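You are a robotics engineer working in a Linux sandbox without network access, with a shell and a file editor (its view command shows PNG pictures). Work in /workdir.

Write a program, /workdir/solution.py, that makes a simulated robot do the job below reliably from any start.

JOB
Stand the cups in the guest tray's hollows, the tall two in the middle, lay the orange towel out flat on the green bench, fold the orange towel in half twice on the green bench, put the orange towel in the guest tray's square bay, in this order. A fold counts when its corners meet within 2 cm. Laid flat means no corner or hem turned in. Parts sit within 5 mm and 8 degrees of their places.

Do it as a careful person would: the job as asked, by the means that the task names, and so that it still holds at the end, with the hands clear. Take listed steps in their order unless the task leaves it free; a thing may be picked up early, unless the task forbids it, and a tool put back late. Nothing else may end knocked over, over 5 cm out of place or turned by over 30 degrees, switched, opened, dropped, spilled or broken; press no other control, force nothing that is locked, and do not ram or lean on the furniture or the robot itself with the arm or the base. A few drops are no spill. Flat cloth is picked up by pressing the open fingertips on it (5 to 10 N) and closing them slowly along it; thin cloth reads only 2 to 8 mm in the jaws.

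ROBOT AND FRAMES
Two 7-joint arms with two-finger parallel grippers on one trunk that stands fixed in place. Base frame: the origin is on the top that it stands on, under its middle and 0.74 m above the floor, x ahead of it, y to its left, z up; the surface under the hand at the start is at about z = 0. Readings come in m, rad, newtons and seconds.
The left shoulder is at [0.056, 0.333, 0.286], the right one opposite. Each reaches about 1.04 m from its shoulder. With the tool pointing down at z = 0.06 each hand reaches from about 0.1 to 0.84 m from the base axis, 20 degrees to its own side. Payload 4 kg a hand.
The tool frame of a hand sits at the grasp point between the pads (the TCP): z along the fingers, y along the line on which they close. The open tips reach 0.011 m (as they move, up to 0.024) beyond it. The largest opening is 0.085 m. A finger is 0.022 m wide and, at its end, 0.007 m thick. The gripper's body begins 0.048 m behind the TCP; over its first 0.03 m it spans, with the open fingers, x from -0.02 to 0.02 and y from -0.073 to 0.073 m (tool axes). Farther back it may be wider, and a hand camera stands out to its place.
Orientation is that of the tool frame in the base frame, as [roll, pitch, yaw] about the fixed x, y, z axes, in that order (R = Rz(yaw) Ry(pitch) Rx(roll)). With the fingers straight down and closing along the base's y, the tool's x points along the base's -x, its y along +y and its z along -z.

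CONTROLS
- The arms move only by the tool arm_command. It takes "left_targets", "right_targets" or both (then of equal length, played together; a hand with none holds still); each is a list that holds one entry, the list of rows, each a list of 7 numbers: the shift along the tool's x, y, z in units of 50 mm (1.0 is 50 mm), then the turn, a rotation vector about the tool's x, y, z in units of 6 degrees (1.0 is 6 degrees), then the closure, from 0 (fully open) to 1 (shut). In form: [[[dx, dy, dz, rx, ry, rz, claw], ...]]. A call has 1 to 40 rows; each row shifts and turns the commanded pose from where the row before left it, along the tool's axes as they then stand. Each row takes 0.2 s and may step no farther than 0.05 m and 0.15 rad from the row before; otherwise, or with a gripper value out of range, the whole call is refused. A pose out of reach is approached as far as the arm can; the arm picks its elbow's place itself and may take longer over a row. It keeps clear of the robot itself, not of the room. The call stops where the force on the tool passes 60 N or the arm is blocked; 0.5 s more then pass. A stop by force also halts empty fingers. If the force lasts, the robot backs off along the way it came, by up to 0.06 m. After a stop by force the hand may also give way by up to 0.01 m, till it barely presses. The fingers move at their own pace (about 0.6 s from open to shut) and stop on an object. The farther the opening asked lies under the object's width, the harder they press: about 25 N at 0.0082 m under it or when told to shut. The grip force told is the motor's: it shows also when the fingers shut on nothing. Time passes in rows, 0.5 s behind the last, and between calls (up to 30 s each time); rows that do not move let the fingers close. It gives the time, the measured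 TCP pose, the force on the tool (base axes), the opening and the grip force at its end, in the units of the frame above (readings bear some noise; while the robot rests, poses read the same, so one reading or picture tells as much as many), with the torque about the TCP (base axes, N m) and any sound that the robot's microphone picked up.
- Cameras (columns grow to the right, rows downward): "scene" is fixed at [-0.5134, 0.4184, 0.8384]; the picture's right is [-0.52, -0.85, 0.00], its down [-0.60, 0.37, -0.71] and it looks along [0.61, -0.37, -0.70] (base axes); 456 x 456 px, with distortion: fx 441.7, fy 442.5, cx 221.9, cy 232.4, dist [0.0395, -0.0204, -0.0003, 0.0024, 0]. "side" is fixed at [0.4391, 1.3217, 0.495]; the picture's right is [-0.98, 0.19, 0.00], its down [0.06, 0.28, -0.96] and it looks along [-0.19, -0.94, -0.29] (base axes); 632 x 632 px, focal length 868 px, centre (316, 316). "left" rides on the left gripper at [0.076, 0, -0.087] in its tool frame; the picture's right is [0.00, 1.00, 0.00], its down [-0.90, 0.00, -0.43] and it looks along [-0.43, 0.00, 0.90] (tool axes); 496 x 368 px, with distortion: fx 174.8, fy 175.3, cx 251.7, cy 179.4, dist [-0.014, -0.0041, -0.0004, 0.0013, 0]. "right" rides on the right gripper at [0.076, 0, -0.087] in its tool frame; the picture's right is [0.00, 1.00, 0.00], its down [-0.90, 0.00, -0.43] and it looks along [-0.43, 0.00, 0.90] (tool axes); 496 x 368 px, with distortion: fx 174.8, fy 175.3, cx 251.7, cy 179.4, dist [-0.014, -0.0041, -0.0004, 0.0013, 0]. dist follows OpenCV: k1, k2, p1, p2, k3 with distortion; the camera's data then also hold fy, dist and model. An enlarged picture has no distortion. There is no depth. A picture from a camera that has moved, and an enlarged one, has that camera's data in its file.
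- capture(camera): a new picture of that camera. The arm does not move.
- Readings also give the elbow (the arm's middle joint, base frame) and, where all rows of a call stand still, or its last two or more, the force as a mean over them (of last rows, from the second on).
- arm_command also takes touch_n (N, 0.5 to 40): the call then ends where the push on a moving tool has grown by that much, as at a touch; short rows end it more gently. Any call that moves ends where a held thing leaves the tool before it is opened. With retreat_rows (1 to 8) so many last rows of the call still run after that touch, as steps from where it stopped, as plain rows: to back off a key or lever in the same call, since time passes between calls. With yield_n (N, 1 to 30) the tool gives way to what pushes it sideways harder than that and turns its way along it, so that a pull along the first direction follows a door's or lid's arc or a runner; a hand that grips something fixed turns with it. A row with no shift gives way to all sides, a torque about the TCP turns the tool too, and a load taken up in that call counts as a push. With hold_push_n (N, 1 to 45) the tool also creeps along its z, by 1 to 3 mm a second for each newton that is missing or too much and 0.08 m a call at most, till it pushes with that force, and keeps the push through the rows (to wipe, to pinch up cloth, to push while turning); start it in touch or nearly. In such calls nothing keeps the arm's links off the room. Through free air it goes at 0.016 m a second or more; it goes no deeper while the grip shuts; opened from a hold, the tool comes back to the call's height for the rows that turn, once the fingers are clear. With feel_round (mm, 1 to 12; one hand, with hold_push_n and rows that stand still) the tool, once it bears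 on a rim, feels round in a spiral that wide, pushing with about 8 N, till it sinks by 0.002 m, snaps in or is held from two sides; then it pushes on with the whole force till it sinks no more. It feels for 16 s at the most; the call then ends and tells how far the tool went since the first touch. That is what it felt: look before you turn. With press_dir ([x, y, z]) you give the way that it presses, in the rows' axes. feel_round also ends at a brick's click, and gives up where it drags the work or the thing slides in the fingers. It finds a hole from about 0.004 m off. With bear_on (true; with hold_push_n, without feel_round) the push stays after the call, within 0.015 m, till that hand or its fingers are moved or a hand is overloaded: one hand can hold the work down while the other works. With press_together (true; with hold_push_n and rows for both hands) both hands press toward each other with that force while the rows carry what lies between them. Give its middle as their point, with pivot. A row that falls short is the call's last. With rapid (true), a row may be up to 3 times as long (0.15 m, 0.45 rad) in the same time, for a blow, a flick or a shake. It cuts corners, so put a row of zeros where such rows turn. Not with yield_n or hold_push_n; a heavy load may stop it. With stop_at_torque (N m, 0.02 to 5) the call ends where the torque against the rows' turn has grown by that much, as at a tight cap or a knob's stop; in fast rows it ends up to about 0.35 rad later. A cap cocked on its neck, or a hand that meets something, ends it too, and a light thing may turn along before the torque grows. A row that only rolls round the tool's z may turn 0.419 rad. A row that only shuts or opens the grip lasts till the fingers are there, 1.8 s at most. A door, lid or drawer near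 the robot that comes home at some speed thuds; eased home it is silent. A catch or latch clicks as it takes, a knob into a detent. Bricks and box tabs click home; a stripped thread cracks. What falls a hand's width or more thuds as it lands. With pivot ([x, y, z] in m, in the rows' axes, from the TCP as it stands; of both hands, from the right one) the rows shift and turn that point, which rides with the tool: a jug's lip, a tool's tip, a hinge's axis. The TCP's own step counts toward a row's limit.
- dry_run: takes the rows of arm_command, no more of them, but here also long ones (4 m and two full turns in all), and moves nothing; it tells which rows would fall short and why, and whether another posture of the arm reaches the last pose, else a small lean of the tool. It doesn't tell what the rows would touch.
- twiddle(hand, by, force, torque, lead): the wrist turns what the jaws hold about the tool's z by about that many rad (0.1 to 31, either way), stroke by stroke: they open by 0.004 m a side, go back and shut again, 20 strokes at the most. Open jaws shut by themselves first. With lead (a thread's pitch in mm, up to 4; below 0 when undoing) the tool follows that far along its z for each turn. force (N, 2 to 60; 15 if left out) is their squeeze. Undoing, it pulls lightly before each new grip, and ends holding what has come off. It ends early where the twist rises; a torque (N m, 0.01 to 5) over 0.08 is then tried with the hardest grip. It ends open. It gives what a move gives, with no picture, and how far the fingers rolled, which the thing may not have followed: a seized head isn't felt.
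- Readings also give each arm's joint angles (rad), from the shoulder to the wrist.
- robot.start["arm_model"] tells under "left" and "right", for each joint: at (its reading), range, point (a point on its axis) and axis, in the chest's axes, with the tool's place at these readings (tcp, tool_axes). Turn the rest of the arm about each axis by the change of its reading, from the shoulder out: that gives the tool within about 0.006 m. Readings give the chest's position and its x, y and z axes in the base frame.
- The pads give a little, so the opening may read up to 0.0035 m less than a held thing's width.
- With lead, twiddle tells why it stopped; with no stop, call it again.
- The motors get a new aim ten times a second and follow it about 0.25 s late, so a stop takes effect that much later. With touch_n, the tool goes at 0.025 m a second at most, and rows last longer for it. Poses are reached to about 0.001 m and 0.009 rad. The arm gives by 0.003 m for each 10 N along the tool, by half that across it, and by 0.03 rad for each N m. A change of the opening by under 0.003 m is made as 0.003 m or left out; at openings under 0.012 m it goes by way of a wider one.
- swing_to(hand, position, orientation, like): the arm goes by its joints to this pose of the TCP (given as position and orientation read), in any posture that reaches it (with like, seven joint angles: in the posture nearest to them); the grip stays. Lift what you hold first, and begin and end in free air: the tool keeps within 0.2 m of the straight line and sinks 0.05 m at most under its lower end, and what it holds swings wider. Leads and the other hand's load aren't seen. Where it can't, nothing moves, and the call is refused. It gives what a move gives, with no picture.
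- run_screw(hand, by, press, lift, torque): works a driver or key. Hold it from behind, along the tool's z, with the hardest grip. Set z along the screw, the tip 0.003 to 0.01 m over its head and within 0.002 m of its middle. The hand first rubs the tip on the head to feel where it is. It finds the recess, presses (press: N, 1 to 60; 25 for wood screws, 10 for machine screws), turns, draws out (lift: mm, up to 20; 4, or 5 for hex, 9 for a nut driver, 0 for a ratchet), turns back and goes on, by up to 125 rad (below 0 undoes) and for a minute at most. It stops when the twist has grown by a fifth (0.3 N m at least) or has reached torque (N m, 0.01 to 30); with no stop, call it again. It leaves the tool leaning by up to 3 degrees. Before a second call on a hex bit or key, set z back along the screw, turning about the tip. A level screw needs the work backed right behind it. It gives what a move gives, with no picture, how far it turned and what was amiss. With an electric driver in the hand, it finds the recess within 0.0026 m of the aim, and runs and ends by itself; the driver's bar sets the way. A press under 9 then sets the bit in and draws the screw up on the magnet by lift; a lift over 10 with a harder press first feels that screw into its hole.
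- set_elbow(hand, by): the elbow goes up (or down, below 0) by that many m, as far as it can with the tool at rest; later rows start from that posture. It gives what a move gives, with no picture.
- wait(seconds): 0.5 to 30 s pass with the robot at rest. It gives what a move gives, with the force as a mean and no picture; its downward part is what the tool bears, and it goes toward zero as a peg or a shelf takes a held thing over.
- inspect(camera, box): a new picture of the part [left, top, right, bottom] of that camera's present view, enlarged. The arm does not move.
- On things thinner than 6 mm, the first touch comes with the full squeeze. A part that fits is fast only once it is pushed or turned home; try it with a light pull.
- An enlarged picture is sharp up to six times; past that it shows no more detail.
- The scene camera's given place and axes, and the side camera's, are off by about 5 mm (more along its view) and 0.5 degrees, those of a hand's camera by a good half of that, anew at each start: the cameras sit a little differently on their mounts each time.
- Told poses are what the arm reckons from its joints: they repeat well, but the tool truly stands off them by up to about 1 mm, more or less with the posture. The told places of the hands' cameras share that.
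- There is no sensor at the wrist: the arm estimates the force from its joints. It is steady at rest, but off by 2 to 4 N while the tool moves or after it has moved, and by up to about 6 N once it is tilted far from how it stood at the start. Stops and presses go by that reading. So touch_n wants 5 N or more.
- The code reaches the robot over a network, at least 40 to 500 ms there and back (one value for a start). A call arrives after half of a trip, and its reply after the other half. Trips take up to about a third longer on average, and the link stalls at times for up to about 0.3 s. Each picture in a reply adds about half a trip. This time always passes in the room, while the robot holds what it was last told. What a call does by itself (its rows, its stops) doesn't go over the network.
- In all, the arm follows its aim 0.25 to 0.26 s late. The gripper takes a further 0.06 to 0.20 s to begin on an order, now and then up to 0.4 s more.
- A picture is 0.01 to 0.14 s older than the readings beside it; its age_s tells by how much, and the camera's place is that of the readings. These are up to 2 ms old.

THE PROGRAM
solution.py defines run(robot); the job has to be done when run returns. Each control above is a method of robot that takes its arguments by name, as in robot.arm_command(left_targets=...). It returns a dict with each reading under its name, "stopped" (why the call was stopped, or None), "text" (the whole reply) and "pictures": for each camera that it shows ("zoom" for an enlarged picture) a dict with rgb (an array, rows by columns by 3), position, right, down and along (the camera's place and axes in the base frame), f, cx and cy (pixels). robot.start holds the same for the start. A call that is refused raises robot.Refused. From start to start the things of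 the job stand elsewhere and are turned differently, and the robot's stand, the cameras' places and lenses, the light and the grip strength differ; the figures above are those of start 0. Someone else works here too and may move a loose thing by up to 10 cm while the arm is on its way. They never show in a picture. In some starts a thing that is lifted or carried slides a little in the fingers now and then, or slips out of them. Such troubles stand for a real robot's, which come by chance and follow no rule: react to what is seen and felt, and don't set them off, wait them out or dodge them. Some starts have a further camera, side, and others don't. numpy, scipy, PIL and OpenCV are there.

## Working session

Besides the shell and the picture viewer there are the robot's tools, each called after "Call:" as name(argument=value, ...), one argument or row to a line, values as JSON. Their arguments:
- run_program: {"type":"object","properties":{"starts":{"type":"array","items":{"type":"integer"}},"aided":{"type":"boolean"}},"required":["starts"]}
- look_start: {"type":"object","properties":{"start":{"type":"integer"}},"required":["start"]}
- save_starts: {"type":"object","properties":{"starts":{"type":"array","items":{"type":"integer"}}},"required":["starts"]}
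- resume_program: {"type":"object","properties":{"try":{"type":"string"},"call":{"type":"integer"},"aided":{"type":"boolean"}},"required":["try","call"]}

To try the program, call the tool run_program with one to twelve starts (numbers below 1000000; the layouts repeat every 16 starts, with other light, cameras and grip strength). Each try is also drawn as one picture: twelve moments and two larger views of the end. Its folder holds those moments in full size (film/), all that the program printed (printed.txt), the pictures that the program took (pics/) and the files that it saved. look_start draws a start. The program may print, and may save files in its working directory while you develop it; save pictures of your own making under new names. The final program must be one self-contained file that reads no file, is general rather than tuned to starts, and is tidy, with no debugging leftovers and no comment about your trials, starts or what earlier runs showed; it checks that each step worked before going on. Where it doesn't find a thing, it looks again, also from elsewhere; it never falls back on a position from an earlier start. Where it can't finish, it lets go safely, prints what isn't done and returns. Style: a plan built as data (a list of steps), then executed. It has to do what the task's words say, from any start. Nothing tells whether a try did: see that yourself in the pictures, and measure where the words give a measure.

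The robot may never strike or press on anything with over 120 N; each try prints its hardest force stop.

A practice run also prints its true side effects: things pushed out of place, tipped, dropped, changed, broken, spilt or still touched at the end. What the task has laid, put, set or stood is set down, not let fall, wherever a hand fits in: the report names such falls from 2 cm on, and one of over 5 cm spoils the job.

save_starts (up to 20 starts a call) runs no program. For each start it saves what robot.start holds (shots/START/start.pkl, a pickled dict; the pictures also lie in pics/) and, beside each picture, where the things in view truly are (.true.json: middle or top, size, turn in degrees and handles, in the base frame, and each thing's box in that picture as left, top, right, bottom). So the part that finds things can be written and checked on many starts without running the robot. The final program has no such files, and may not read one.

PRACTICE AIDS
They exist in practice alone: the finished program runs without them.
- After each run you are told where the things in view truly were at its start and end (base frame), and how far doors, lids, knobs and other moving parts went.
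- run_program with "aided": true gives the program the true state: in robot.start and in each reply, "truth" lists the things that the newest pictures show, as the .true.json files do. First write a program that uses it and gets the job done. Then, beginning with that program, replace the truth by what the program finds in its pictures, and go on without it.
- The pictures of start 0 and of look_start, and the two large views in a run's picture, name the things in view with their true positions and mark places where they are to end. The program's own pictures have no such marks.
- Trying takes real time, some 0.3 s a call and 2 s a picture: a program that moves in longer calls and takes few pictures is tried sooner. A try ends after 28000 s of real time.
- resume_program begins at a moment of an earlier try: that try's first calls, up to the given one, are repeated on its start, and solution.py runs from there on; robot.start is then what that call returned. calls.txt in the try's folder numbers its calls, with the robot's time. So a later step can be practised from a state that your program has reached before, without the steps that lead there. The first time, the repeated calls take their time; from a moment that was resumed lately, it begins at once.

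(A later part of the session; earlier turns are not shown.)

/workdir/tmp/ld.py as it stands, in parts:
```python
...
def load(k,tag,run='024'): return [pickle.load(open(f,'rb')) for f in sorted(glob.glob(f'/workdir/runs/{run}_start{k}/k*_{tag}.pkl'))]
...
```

```bash
cd /workdir; cat src/30_outline.py; cat dev/devhead.py dev/devtail.py dev/xlib.py dev/x1.py dev/sum10.py dev/tail.py dev/pm.py dev/seq.py dev/kmont.py dev/mk.sh
```

```text
# ---------------------------------------------------------------- seeing the towel

TOWEL_SIDE = 0.275


class Outline:
    """The towel's outline on a top view, counter-clockwise in steps of 2 mm."""

    def __init__(self, view, mask):
        self.view, self.mask = view, mask
        self.area = mask.sum() * view.cell ** 2
        self.centre = view.grid[mask].mean(axis=0)
        self.whole = not (ndimage.binary_dilation(mask, iterations=3) & ~ndimage.binary_erosion(view.seen)).any()
        contours, _ = cv2.findContours(mask.astype(np.uint8), cv2.RETR_EXTERNAL, cv2.CHAIN_APPROX_NONE)
        line = view.place(max(contours, key=len)[:, 0, ::-1])
        if cv2.contourArea(line.astype(np.float32), True) < 0:
            line = line[::-1]
        line = ndimage.gaussian_filter1d(line, 1.0, axis=0, mode="wrap")
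        line = np.vstack([line, line[:1]])
        run = np.concatenate([[0], np.cumsum(np.linalg.norm(np.diff(line, axis=0), axis=1))])
        self.line = np.stack([np.interp(np.arange(0, run[-1], 0.002), run, line[:, k]) for k in (0, 1)], axis=1)

    def angles(self, steps):
        """The inner angle at each point of the outline, between the points so many steps before and after."""
        ahead, behind = np.roll(self.line, -steps, 0) - self.line, np.roll(self.line, steps, 0) - self.line
        return (np.arctan2(behind[:, 1], behind[:, 0]) - np.arctan2(ahead[:, 1], ahead[:, 0])) % (2 * np.pi)

    def tips(self):
        """Indices of the points where the outline comes to a tip."""
        angle = (self.angles(7) + self.angles(14)) / 2
        sharpest = ndimage.minimum_filter1d(angle, 21, mode="wrap")
        return np.flatnonzero((angle == sharpest) & (angle < np.radians(140)))

    def inward(self, index):
        near = self.line[np.arange(index - 16, index + 17) % len(self.line)]
        return unit(near.mean(axis=0) - self.line[index])

    def stretch(self, first, last):
        return self.line[np.arange(first, first + (last - first) % len(self.line) + 1) % len(self.line)]

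    @cached_property
    def quad(self):
        return fit_quad(self.line)

    @cached_property
    def corners(self):
        """The points of the outline that are nearest to the quad's corners."""
        return self.line[np.linalg.norm(self.line[:, None] - self.quad, axis=-1).argmin(axis=0)]

    @property
    def sides(self):
        return np.linalg.norm(np.roll(self.corners, -1, 0) - self.corners, axis=1)

    @property
    def lacks(self):
        """For each corner of the quad, how far short of it the cloth ends."""
        return np.linalg.norm(self.corners - self.quad, axis=1)

    def cover(self, points):
        """The share of each row of points that lies on cloth."""
        return self.view.value(self.mask, points).mean(axis=-1)


def find_towel(view, tray):
    """The outline of the largest orange patch on the bench or the tray, or None. The wood is near that colour, so over
    the tray only a full orange counts."""
    strong = opened((view.red > 0.45) & (view.yellow > 0.1) & view.seen, max(1, round(0.004 / view.cell)))
    weak = (view.red > 0.24) & (view.yellow > -0.05) & view.seen
    wood = tray.covers(view.grid, 0.012)
    weak &= ~wood | (ndimage.binary_dilation(strong, disc(max(1, round(0.003 / view.cell)))) & (view.red > 0.42))
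    ground = wood | (np.abs(view.red - view.yellow) < 0.12) & (np.abs(view.red) < 0.12)
    labels, count = ndimage.label(opened(weak, 1))
    seeds = np.bincount(labels[strong], minlength=count + 1)[1:] * view.cell ** 2
    for label in 1 + np.argsort(-seeds)[:np.sum(seeds > 0.003)]:
        mask = ndimage.binary_fill_holes(labels == label)
        round_it = (cv2.dilate(np.uint8(mask), disc(round(0.015 / view.cell))) > 0) & ~mask & view.seen
        if ground[round_it].mean() > 0.4:
            return Outline(view, mask)
    return None


TOWEL_VANTAGES = ((0.42, -0.12), (0.4, 0.15), (0.35, -0.35), (0.25, -0.05), (0.45, 0.4))


def towel_from(job, spot, half, z):
    """The towel's outline in an enlarged picture round this spot, or None."""
    job.rig.look_from(np.array([min(spot[0] + 0.02, 0.5), max(spot[1], -0.15)]), 0.33, 0.7)
    picture = job.rig.close_up(square(spot, half, 0.0))
    towel = find_towel(TopView(picture, spot, half + 0.03, z), job.tray)
    if towel and towel.area < 0.035 and not job.folds:
        return find_towel(TopView(picture, spot, half + 0.03, 0.012), job.tray)
    return towel


def look_at_towel(job):
    """Take the towel's whole outline: where it was left, or else wherever it is found."""
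    z = 0.002 + 0.002 * job.folds
    for spot, half in [job.towel_left] * bool(job.towel_left) + [(np.array(spot), 0.32) for spot in TOWEL_VANTAGES]:
        towel = towel_from(job, spot, half, z)
        for _ in range(2):
            if towel and (half > 0.25 or not towel.whole):
                half = 0.2
                towel = towel_from(job, towel.centre, half, z)
        if towel and towel.whole:
            job.towel, job.towel_left = towel, (towel.centre, 0.2)
            seen_towel(job)  # DEV
            return
    raise Trouble("the towel is nowhere to be seen")


def rank_edges(outline):
    """Pairs of tips, likeliest first, that may be the two ends of one hem."""
    tips, angle = outline.tips(), outline.angles(14)
    ranked = []
    for first, last in permutations(tips, 2):
        a, b = outline.line[first], outline.line[last]
        between, span = outline.stretch(first, last), dist(a, b)
        if span < 0.15 or 0.002 * len(between) > 1.6 * span:
            continue
        inward = (between - a) @ leftward(unit(b - a))
        crooked = 0.5 * np.abs(inward).mean() + 2.5 * np.maximum(inward, 0).mean()
        blunt = sum(max(0.0, angle[i] - np.radians(95)) for i in (first, last))
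        misfit = max(0.4 * (TOWEL_SIDE - span), 2 * (span - TOWEL_SIDE - 0.008), 0)
        ranked.append((crooked + 0.03 * blunt + misfit, first, last))
    return sorted(ranked)


def fit_quad(line):
    """The four corners, counter-clockwise, where straight lines along an outline's four sides meet."""
    corners = cv2.boxPoints(cv2.minAreaRect((1000 * line).astype(np.float32))).astype(float) / 1000
    if cv2.contourArea(corners.astype(np.float32), True) < 0:
        corners = corners[::-1]
    for band in (0.03, 0.012, 0.006):
        sides = []
        for a, b in zip(corners, np.roll(corners, -1, 0)):
            along = (line - a) @ unit(b - a) / dist(a, b)
            near = line[(along > 0.12) & (along < 0.88) & (np.abs((line - a) @ leftward(unit(b - a))) < band)]
            if len(near) < 10:
                near = np.array([a, b])
            dx, dy, x, y = cv2.fitLine((1000 * near).astype(np.float32), cv2.DIST_L1, 0, 0.01, 0.001).ravel()
            sides.append([-dy, dx, (dx * y - dy * x) / 1000])
        sides = np.array(sides, float)
        corners = np.array([np.linalg.lstsq(sides[[k - 1, k], :2], sides[[k - 1, k], 2], rcond=None)[0] for k in range(4)])
    return corners

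# ---- dev only
import os, time, pickle
def note(*a):
    with open('log.txt','a') as f: print(*[np.round(x,4).tolist() if isinstance(x,np.ndarray) else round(x,4) if isinstance(x,float) else x for x in a],file=f)
def note_reply(rig,control,r):
    if control in('capture','inspect'): return
    ex={k:v for k,v in r.items() if not k.startswith(('left_','right_','chest','left joints','right joints','stopped in')) and k not in('text','t','pictures','truth','stopped')}
    note('  t',r.get('t'),control[:3],*[f"| {h[0]} {np.round(r[h+'_position'],4).tolist()} F{r[h+'_force']} w{r[h+'_width']} g{r[h+'_gripper_force']} ez{r[h+'_elbow'][2]:.2f} q{np.round(r[h+'_joint angles'],1).tolist()}".replace(', ',',') for h in HANDS],str(r['stopped'] or '')[:90],str(ex or '')[:300])
def true_towel(rig):
    t=[t for t in rig.state.get('truth',[]) if t['name']=='orange towel']; return t[0] if t else None
def show(rig,tag=''):
    t=true_towel(rig)
    if t: note('TOWEL',tag,t['own_corners'],t['lies_open'],t['top_z'])
COUNT=[0]
def save_view(tag,view,marks=(),rig=None,lines=()):
    COUNT[0]+=1
    im=np.ascontiguousarray(np.clip(view.rgb*view.seen[...,None],0,255).astype(np.uint8)[...,::-1])
    px=lambda p:tuple(int(round(v)) for v in ((np.asarray(p[:2])-view.origin)/view.cell)[::-1])
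    for p in marks: cv2.circle(im,px(p),4,(255,255,255),1)
    for a,b in lines: cv2.line(im,px(a),px(b),(255,255,0),1)
    t=rig and true_towel(rig)
    if t:
        for p in t['own_corners']: cv2.circle(im,px(p),2,(255,0,0),-1)
    cv2.imwrite(f'v{COUNT[0]:02d}_{tag}.png',im)
    d=dict(view.picture.data); d['truth']=t; d['used']=(view.picture.position,view.picture.axes); d['origin']=view.origin; d['shape']=view.seen.shape
    pickle.dump(d,open(f'v{COUNT[0]:02d}_{tag}.pkl','wb'))
def keep(rig,tag,P):
    COUNT[0]+=1; d=dict(P.data); d['truth']=rig.state.get('truth'); d['pose']=rig.pose['left'].__dict__.copy(); d['mount']=rig.mount; pickle.dump(d,open(f'k{COUNT[0]:02d}_{tag}.pkl','wb'))
def things(rig,tag):
    note('CUPS',tag,[(t['name'][0],t['centre'],t['tilt']) for t in rig.state.get('truth',[]) if 'cup' in t['name'] or t['name']=='guest tray'])
def gaps(rig,tag,way=np.array([0,1.])):
    t=true_towel(rig)
    if t: C=np.array(t['own_corners']); note('GAPS',tag,'along',np.round(1000*C[:,:2]@way).astype(int),'across',np.round(1000*C[:,:2]@leftward(way)).astype(int),t['lies_open'],t['top_z'],'z',np.round(1000*C[:,2]).astype(int))
def seen_towel(job):
    o,rig=job.towel,job.rig; tag=['s','fold1','fold2'][job.folds] if not job.tray.covers(o.centre,0) else 'bay'; t=true_towel(rig)
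    show(rig,tag); save_view(tag,o.view,o.line[o.tips()],rig)
    if tag=='s': note('AREA',o.area,o.sides,o.lacks,t and t['lies_open'])
    else: gaps(rig,{'fold1':'1','fold2':'2'}.get(tag,tag)); note('SIZE',np.round(1000*np.linalg.norm(o.quad-np.roll(o.quad,1,0),axis=1)).astype(int),np.round(1000*o.lacks).astype(int))
    if tag=='bay': note('BAY',np.round(1000*(o.quad.mean(0)-job.tray.bay)).astype(int),t and np.round(1000*(np.array(t['centre'][:2])-job.tray.bay)).astype(int),round(np.degrees(wrap(bearing(o.quad[0]-o.quad[1]+o.quad[3]-o.quad[2]),np.pi/2))))
def seen_plan(job,edge,ways):
    G=together(ways,0); o=job.towel; note('EDGE',edge.clean,job.rig.gap(ways),G); save_view('plan',o.view,[p.xy for p in G.values()],job.rig,[[o.line[i] for i in edge.ends.values()]])
_run=run
def run(robot):
    try: _run(robot)
    except Exception:
        import traceback; note(traceback.format_exc()); print('failed')

# ---- experiment helpers
def snap(rig,tag,look,half,cam='right'):
    position,axes=rig.measured(cam); lens=rig.lens
    pts=look+half*np.array(list(product((-1,1),(-1,1),(-0.5,0.5))))
    seen=(pts-position-axes@CAMERA_PLACE)@axes@CAMERA_AXES
    px=[lens['cx'],lens['cy']]+lens['f']*seen[:,:2]/np.maximum(seen[:,2:],0.02)
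    size=np.array(lens['rgb'].shape[1::-1]); low=np.clip(px.min(0),0,size-40); high=np.clip(px.max(0),low+40,size)
    d=rig.call('inspect',camera=cam,box=[int(v) for v in (*low,*high)])['pictures']['zoom']
    COUNT[0]+=1; im=np.ascontiguousarray(np.asarray(d['rgb'])[...,::-1]); cv2.putText(im,f'{tag} w{1000*rig.width("left"):.1f}',(5,25),0,0.9,(255,0,0),2); cv2.imwrite(f'p{COUNT[0]:02d}_{tag}.png',im)
def quick_job(robot,tray=(0.42,0.23)):
    job=Job(robot); job.tray=Tray(np.array(tray),0.0)
    for t in robot.start.get('truth',[]):
        if t['name']=='guest tray': job.tray=Tray(np.array(t['centre'][:2]),0.0)
    job.rig.lens=job.rig.picture().data
    return job
def run(robot):
    job=quick_job(robot); rig=job.rig; job.folds=1; job.towel_left=(np.array([0.415,-0.08]),0.18); job.laid=Laid(job.work,-1,False)
    look_at_towel(job)
    a, b, c, d = from_side(job.towel.quad, LEFT)
    inward = leftward(unit(b - a)); point=a + 0.4 * (b - a)
    grip = hem_grip(point, inward, 2); grip=rig.fit_all({'left':[grip]})['left'][0]
    start=press_on(rig,{'left':grip},2,PRESS)['left']; note('START',start)
    eye=Pose(point+np.array([-0.105,-0.035]),0.02,0.2,lean=-0.55)
    rig.travel({'right':eye.but(z=0.1)}); rig.go('right',eye)
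    look=at_height(point+inward*0.02,0.012); snap(rig,'on',look,0.045)
    shut=start.shifted(inward*start.opening/2).but(opening=0.0)
    for f in (0.42,0.56,0.7,0.84,1.0):
        rig.go('left',*[start.blend(shut,g) for g in ([0.14,0.28,0.42] if f<0.5 else [f])],pressing=True); snap(rig,f'c{f}',look,0.045); snap(rig,f'own{f}',look,0.035,'left'); gaps(rig,str(f))
    rig.go('left',*[shut.shifted(up=up) for up in (PRESS,PRESS+0.002,0.01,0.025)]); snap(rig,'up',look+[0,0,0.02],0.045); snap(rig,'ownup',look+[0,0,0.025],0.035,'left'); gaps(rig,'up')
import sys,re,ast,numpy as np,glob
run=sys.argv[1]
for d in sorted(glob.glob(f'/workdir/runs/{run}_start*'),key=lambda d:int(d.split('start')[1])):
    out=[d.split('start')[1]+':']; L=open(d+'/log.txt').read().split('\n'); last=''
    for l in L:
        if l.startswith('  t'): last=l
        if l.startswith('HELD'): out.append('H'+'/'.join(str(round(1e3*x,1)) for x in ast.literal_eval(l[5:])))
        if l.startswith('AREA'):
            m=re.match(r'AREA (\S+) (\[.*?\]) (\[.*?\]) (\S+)',l); out.append(f"A{m[1][3:]}(L{min(ast.literal_eval(m[2]))*1e3:.0f},c{max(ast.literal_eval(m[3]))*1e3:.0f},{m[4]})")
        if l.startswith(('FREE','HANGOUT','TRAY')): out.append(l.split()[0].lower())
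        if l.startswith('MOVE'): out.append('cup')
        if l.startswith('EDGE'): out.append('E' if l.split()[1]=='True' else 'e')
        if l.startswith('DONE'): out.append('\n    ')
        if l.startswith('SIZE'): out.append(l[4:].replace(' ',''))
        m=re.match(r'GAPS (\S+) along (\[.*?\]) across (\[.*?\]) (\S+) (\S+) z (\[.*?\])',l)
        if m:
            C=np.array([ast.literal_eval(m[2]),ast.literal_eval(m[3]),ast.literal_eval(m[6])]).T; D=np.linalg.norm(C[:,None]-C,axis=-1)
            g=np.sort(D,axis=1)[:,1].max() if D.max()>200 else D.max(); out.append(f"{m[1]}={g:.0f}"+(f"(z{float(m[5])*1e3:.0f})" if m[1] in('1','2','bay') else ''))
        if l.startswith(('BAY','VAR')): out.append(l)
        if l.startswith('TROUBLE'): out.append('!!'+l[-28:]+'@'+last.split()[1])
        if 'Error' in l: out.append('!!!'+l[-90:])
    print(*out)
"""tail.py RUN ks: last flat view, fold1, fold2, bay for each start"""
import sys,glob
from PIL import Image,ImageDraw
run=sys.argv[1]; S=int(sys.argv[3]) if len(sys.argv)>3 else 330
ks=sys.argv[2].split(',')
W=Image.new('RGB',(S*len(ks),S*4))
for i,k in enumerate(ks):
    for j,(t,q) in enumerate((('s',165),('fold1',165),('fold2',110),('bay',130))):
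        fs=sorted(glob.glob(f'/workdir/runs/{run}_start{k}/v*_{t}.png'))
        if not fs: continue
        im=Image.open(fs[-1 if t!='fold2' else 0]).convert('RGB'); w,h=im.size; im=im.crop((w//2-q,h//2-q,w//2+q,h//2+q)).resize((S,S),Image.LANCZOS); ImageDraw.Draw(im).text((2,2),k+' '+t,fill=(0,0,255)); W.paste(im,(S*i,S*j))
W.save('/workdir/tmp/m.png')
import sys,glob
from PIL import Image
d=sys.argv[1] if len(sys.argv)>1 and sys.argv[1]!='-' else sorted(glob.glob('/workdir/runs/*'))[-1]
n=int(sys.argv[2]) if len(sys.argv)>2 else 5; w=int(sys.argv[3]) if len(sys.argv)>3 else 360; h=w*3//4
fs=sorted(glob.glob(d+'/p*.png')); W=Image.new('RGB',(n*w,h*((len(fs)+n-1)//n)))
for i,f in enumerate(fs):
    im=Image.open(f).convert('RGB'); im.thumbnail((w,h)); W.paste(im,(w*(i%n),h*(i//n)))
W.save('/workdir/tmp/m.png')
from PIL import Image,ImageDraw
import glob,sys
run=sys.argv[1]; ks=sys.argv[2].split(','); pats=sys.argv[3].split(','); n=int(sys.argv[4]); S=int(sys.argv[5]) if len(sys.argv)>5 else 250; half=int(sys.argv[6]) if len(sys.argv)>6 else 200
W=Image.new('RGB',(n*S,len(ks)*S))
for r,k in enumerate(ks):
    fs=[f for f in sorted(glob.glob(f'/workdir/runs/{run}_start{k}/v*.png')) if f[:-4].split('_')[-1] in pats]
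    for i,f in enumerate(fs[:n]):
        im=Image.open(f).convert('RGB'); w,h=im.size; q=min(half,w//2); im=im.crop((w//2-q,h//2-q,w//2+q,h//2+q)).resize((S,S),Image.LANCZOS); ImageDraw.Draw(im).text((2,2),k+' '+f.split('/')[-1][:-4],fill=(0,0,255)); W.paste(im,(S*i,S*r))
W.save('/workdir/tmp/m.png')
import sys,glob,pickle
from PIL import Image,ImageDraw
run,ks,tags,n,S=sys.argv[1],sys.argv[2].split(','),sys.argv[3].split(','),int(sys.argv[4]),int(sys.argv[5])
fs=[f for k in ks for f in sorted(glob.glob(f'/workdir/runs/{run}_start{k}/k*.pkl')) if f[:-4].split('_')[-1] in tags]
H=S*3//4; W=Image.new('RGB',(n*S,H*((len(fs)+n-1)//n)))
for i,f in enumerate(fs):
    im=Image.fromarray(pickle.load(open(f,'rb'))['rgb']); sz=im.size; im.thumbnail((S,H),Image.LANCZOS); ImageDraw.Draw(im).text((2,2),f.split('start')[1][:-4]+str(sz),fill=(0,0,255)); W.paste(im,(S*(i%n),H*(i//n)))
W.save('/workdir/tmp/m.png')
#!/bin/bash
cd /workdir; cat src/10_core.py dev/devhead.py "$@" > solution.py; python3 -m py_compile solution.py && date
```

```bash
cd /workdir; ls runs | tail -30; ls runs/025_start19 | head -50; nproc; free -g
```

```text
022_start7
022_start8
022_start9
023_start0
024_start0
024_start1
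024_start10
024_start11
024_start13
024_start15
024_start2
024_start3
024_start4
024_start6
024_start8
024_start9
025_start16
025_start17
025_start18
025_start19
025_start20
025_start21
025_start22
025_start23
025_start24
025_start25
025_start26
025_start27
026_start19
027_start19
calls.txt
film
film.png
k01_row.pkl
k02_survey.pkl
k03_hover.pkl
k04_row.pkl
k05_survey.pkl
k06_hover.pkl
k07_row.pkl
k08_survey.pkl
k09_hover.pkl
k10_row.pkl
k11_survey.pkl
k12_hover.pkl
k13_row.pkl
k14_row.pkl
log.txt
pics
printed.txt
solution.py
v15_s.pkl
v15_s.png
v16_plan.pkl
v16_plan.png
v17_s.pkl
v17_s.png
v18_plan.pkl
v18_plan.png
v19_s.pkl
v19_s.png
v20_s.pkl
v20_s.png
v21_fold1.pkl
v21_fold1.png
v22_fold2.pkl
v22_fold2.png
2
               total        used        free      shared  buff/cache   available
Mem:               3           0           3           0           0           3
Swap:              0           0           0
```

```bash
cd /workdir; python3 dev/sum10.py 025; python3 dev/tail.py 025 16,17,18,19,20,24 280; grep -m3 TOWEL runs/025_start19/log.txt; python3 - <<'E'
import pickle,glob
f=sorted(glob.glob('/workdir/runs/025_start19/v*_fold1.pkl'))[0]
print(pickle.load(open(f,'rb'))['truth'])
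E
```

```text
16: tray cup cup cup cup 
     A179(L22,c44,0.24) e H2.5/2.0 A661(L237,c5,0.87) E H2.5/2.0 A741(L263,c6,0.97) 
     H2.0/2.5 1=8(z12) [137,275,138,278][2,1,2,6] 
     H2.8 laid=72 2=11(z17) [138,138,136,138][3,1,3,2] 
     H3.1 2=13(z22) [134,131,142,138][2,4,2,4] H3.1 2=14(z26) [133,130,142,136][2,3,3,2] H3.6 2=14(z26) [134,129,143,134][2,2,4,1]
17: tray cup cup cup cup 
     A168(L45,c14,0.23) hangout H3.2 A357(L29,c59,0.47) e H4.4/3.2 A318(L8,c40,0.45) e H2.3/6.8 A584(L198,c16,0.76) E H2.0/2.3 A701(L235,c12,0.92) e H2.3/2.3 A654(L226,c14,0.87) e H2.3/2.9 A743(L258,c9,0.97) 
     H2.3/2.3 1=12(z14) [279,138,283,137][4,9,8,6] 
     H2.3 laid=59 2=51(z42) [132,134,154,140][2,19,2,4] 
     H10.4 pinched=50 laid=52 bay=55(z41) [140,144,134,147][9,3,11,1] BAY [5, -8] [5, -5] 3 
    
18: tray cup cup cup cup 
     A164(L20,c27,0.23) e H4.1/2.9 A618(L221,c14,0.8) E H1.7/1.9 A739(L265,c6,0.97) 
     H2.4/2.4 1=10(z14) [276,136,276,136][1,1,3,1] 
     H6.5 laid=64 2=21(z20) [140,138,136,139][4,1,4,3] 
     H10.1 pinched=22 laid=44 bay=45(z27) [150,140,154,142][2,1,9,2] BAY [-2, -19] [0, -16] 1 
    
19: tray cup cup cup cup 
     A184(L67,c23,0.25) e H3.1/2.3 A609(L222,c7,0.79) E H2.3/2.3 A714(L249,c24,0.92) free H0.0 A756(L267,c6,0.98) 
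     H2.0/2.3 1=5(z13) [280,136,275,139][2,1,6,1] 
     H9.4 laid=187 2=155(z37) [147,127,137,183][2,2,3,1]
20: tray cup cup cup cup 
     A18(L62,c46,0.24) e H2.7/2.4 A292(L4,c72,0.41) e H2.7/2.0 A568(L175,c29,0.75) e H2.0/2.0 A737(L259,c4,0.96) E H2.0/2.0 A736(L262,c6,0.96) 
     H2.0/2.0 1=15(z16) [276,138,276,135][0,5,6,2] 
     H7.2 laid=61 2=31(z28) [140,135,138,140][0,0,5,4] 
     H2.7 2=28(z30) [129,141,138,135][4,2,5,6] H3.2 2=29(z27) [131,142,132,132][5,3,1,4] H3.2 2=30(z27) [132,137,142,126][3,4,3,3]
21: tray cup cup cup cup !!up is no longer at its place@142.4 cup 
     A175(L48,c11,0.24) hangout H2.2 A259(L126,c18,0.35) e H2.2/2.2 A319(L72,c30,0.45) e H3.3/4.8 A327(L76,c22,0.47) e H8.1/3.0 A601(L198,c16,0.78) e H3.0/3.0 A706(L240,c19,0.92) free H0.0 A721(L233,c26,0.93) free H0.0 A717(L229,c26,0.93) E H2.2/3.0 A698(L240,c20,0.9) e H1.9/3.0 A72(L248,c22,0.93) free H1.9 A746(L259,c20,0.98) free H1.9 A707(L234,c17,0.93) E H3.0/3.0 A703(L228,c23,0.91) e H2.2/0.0 A724(L246,c20,0.94) free H0.0 A756(L257,c18,0.98)
22: tray cup cup cup cup 
     A169(L61,c12,0.24) e H7.3/2.4 A594(L217,c17,0.76) E H2.7/1.9 A735(L256,c8,0.96) E H1.9/2.4 A736(L261,c9,0.95) 
     H2.4/2.4 1=22(z23) [134,275,138,279][1,1,6,6] 
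     H3.2 laid=71 2=18(z18) [139,139,139,140][1,5,4,3] 
     H9.2 pinched=20 laid=35 bay=34(z27) [135,137,152,144][2,2,11,3] BAY [-1, -12] [0, -13] 1 
    
23: tray cup cup cup cup 
     A184(L54,c20,0.25) e H3.2/2.4 A566(L202,c8,0.73) E H2.4/2.4 A741(L259,c11,0.97) free H0.8 A748(L259,c17,0.98) free H1.3 A751(L261,c13,0.98) E !! arm did not get to its pose@314.6 !! arm did not get to its pose@318.2 A75(L261,c14,0.98) free !! arm did not get to its pose@328.3 A75(L262,c14,0.98) free !! arm did not get to its pose@334.4 A75(L262,c14,0.98) E !! arm did not get to its pose@345.9 !! arm did not get to its pose@349.3 A752(L260,c14,0.98) free !! arm did not get to its pose@359.7 A752(L263,c14,0.98) free !! arm did not get to its pose@365.8 A751(L261,c14,0.98) E !! arm did not get to its pose@376.8 !! arm did not get to its pose@380.2 A751(L261,c14,0.98)
24: tray cup cup cup cup 
     A186(L14,c8,0.25) e H2.4/2.0 A667(L243,c9,0.86) E H2.4/2.4 A731(L254,c14,0.95) free H1.2 A75(L265,c11,0.98) free H2.0 !! arm did not get to its pose@328.7 A757(L270,c4,0.98) 
     H2.4/2.0 1=13(z14) [275,137,286,136][9,5,9,2] 
     H10.4 laid=58 2=15(z24) [139,137,138,139][3,3,2,3] 
     H10.8 pinched=13 laid=12 bay=11(z25) [138,139,142,141][2,3,2,3] BAY [2, -5] [4, -8] -1 
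    
25: tray cup cup cup cup !! arm did not get to its pose@167.3 cup 
     A162(L57,c44,0.23) e H3.6/0.0 A165(L69,c41,0.23) e H3.3/2.1 A246(L93,c100,0.34) e H2.4/2.7 A544(L174,c37,0.71) e H2.4/2.1 A731(L258,c11,0.95) free H2.1 A731(L252,c9,0.94) free H0.0 A751(L265,c7,0.98) 
     H2.4/2.4 1=22(z21) [138,277,137,289][6,4,14,7] 
     H3.3 laid=47 2=28(z19) [140,141,144,140][1,11,6,3] 
     H8.7 pinched=28 laid=32 bay=32(z27) [141,140,151,146][1,6,15,3] BAY [6, -8] [6, -9] 3 
    
26: tray cup cup cup cup 
     A174(L14,c68,0.24) e H4.3/2.3 A569(L202,c12,0.75) E H2.3/2.3 A735(L257,c19,0.95) free H1.7 A743(L254,c19,0.98) free H1.7 A743(L254,c18,0.98) E H2.3/2.3 A736(L253,c20,0.97) free H1.7 A754(L262,c18,0.98) free H0.0 A755(L260,c14,0.98) E H2.3/2.0 A727(L250,c19,0.95) free H0.0 A756(L261,c19,0.98) free H0.0 A731(L257,c23,0.94) E H2.3/2.0 A725(L249,c22,0.93) free H0.0 A752(L261,c18,0.98) free H0.0 A722(L249,c15,0.92) E H2.3/2.3 A751(L258,c19,0.98)
27: tray cup cup cup cup 
     A18(L48,c27,0.25) e H5.0/2.5 A575(L211,c9,0.75) E H2.5/2.2 A736(L261,c8,0.95) 
     H2.2/2.2 1=32(z14) [136,271,141,299][4,1,24,4] 
     H2.9 laid=64 2=41(z23) [134,144,160,138][1,20,2,1] 
     H8.6 pinched=44 laid=52 bay=53(z30) [132,137,169,163][2,2,31,1] BAY [1, -14] [-1, -10] -2
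TOWEL s [[0.43, -0.169, 0.003], [0.402, -0.239, 0.001], [0.343, -0.33, 0.004], [0.536, -0.221, 0.013]] 0.25 0.052
TOWEL pinched [[0.428, -0.168, 0.003], [0.401, -0.239, 0.001], [0.381, -0.309, 0.009], [0.504, -0.23, 0.012]] 0.21 0.052
TOWEL hang [[0.178, 0.031, 0.102], [0.204, -0.155, 0.084], [0.224, -0.151, 0.289], [0.232, -0.004, 0.292]] 0.16 0.32
{'name': 'orange towel', 'centre': [0.421, -0.081, 0.003], 'corners': [[0.353, 0.057, 0.012], [0.351, -0.218, 0.012], [0.486, -0.218, 0.005], [0.484, 0.057, 0.001]], 'top_z': 0.013, 'own_corners': [[0.484, 0.057, 0.001], [0.481, -0.217, 0.004], [0.486, -0.218, 0.005], [0.486, 0.055, 0.002]], 'lies_open': 0.52}
```

View /workdir/tmp/m.png

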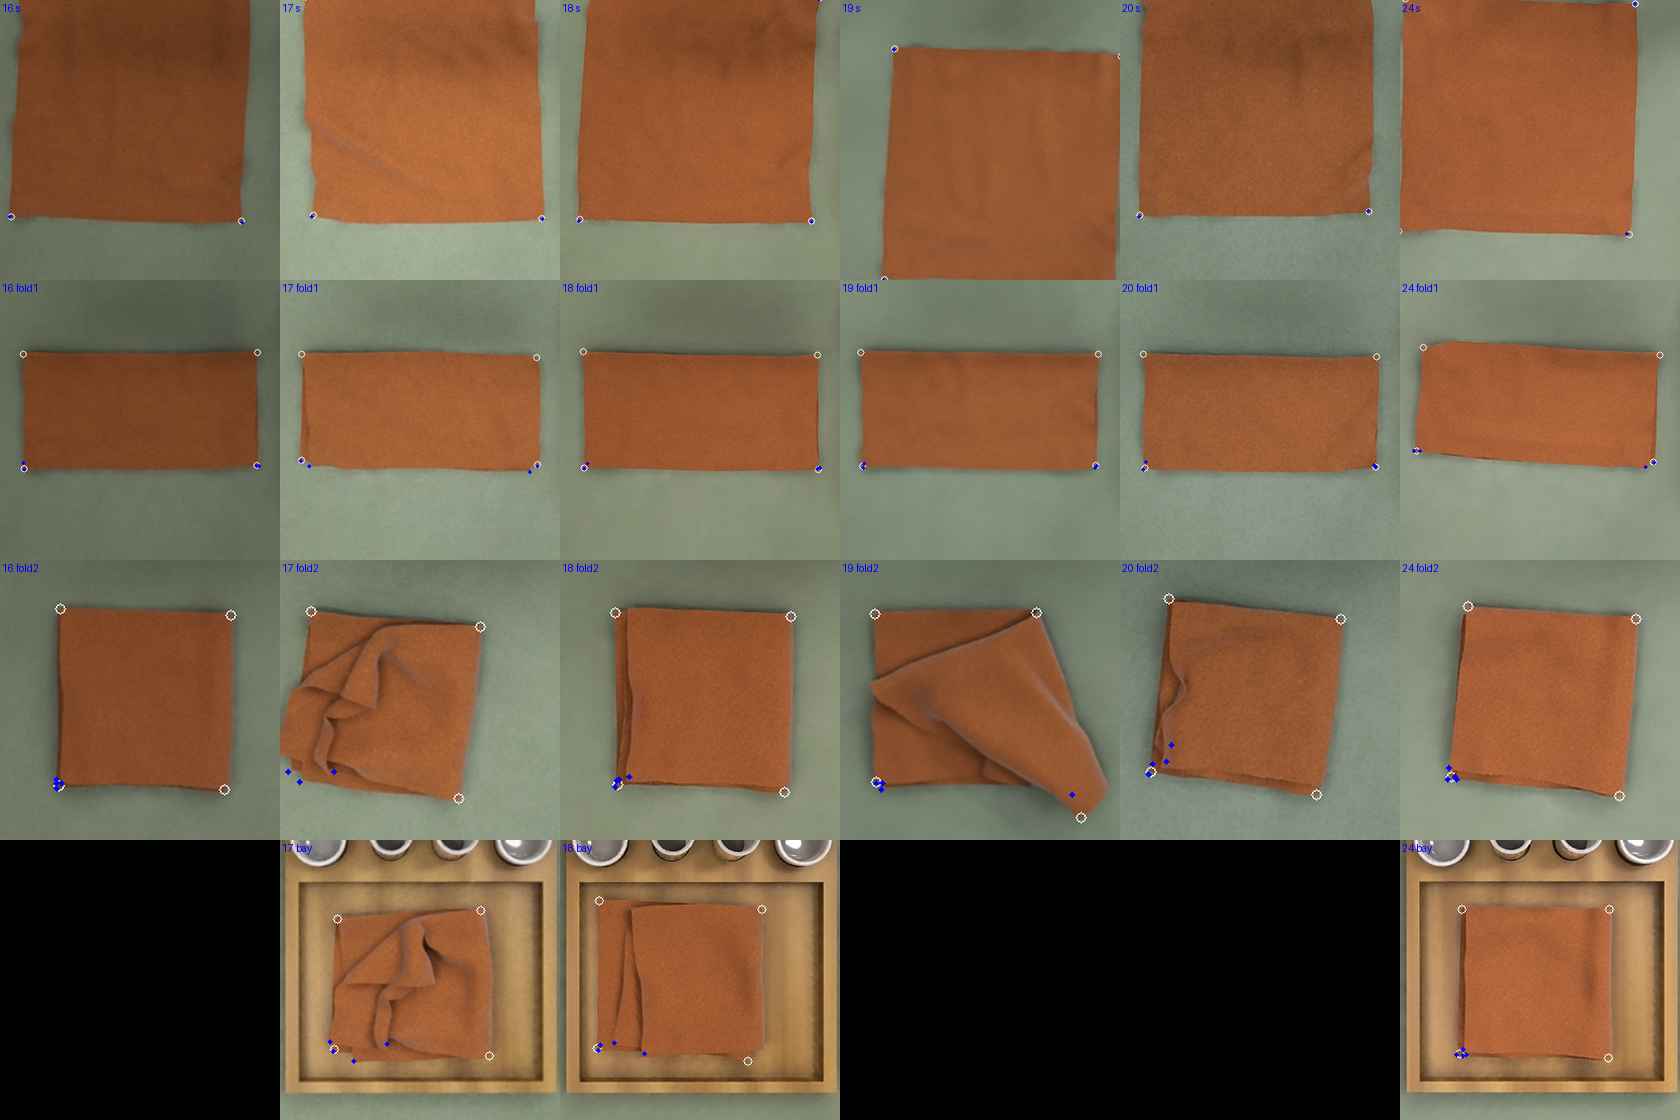

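```bash
cd /workdir; ls runs/027_start19 runs/026_start19; python3 dev/pm.py runs/027_start19 4 440
```

```text
runs/026_start19:
calls.txt
film
film.png
log.txt
pics
printed.txt
solution.py
v01_fold1.pkl
v01_fold1.png

runs/027_start19:
calls.txt
film
film.png
log.txt
p02_on.png
p03_c0.42.png
p04_own0.42.png
p05_c0.56.png
p06_own0.56.png
p07_c0.7.png
p08_own0.7.png
p09_c0.84.png
p10_own0.84.png
p11_c1.0.png
p12_own1.0.png
p13_up.png
p14_ownup.png
pics
printed.txt
solution.py
v01_fold1.pkl
v01_fold1.png
```

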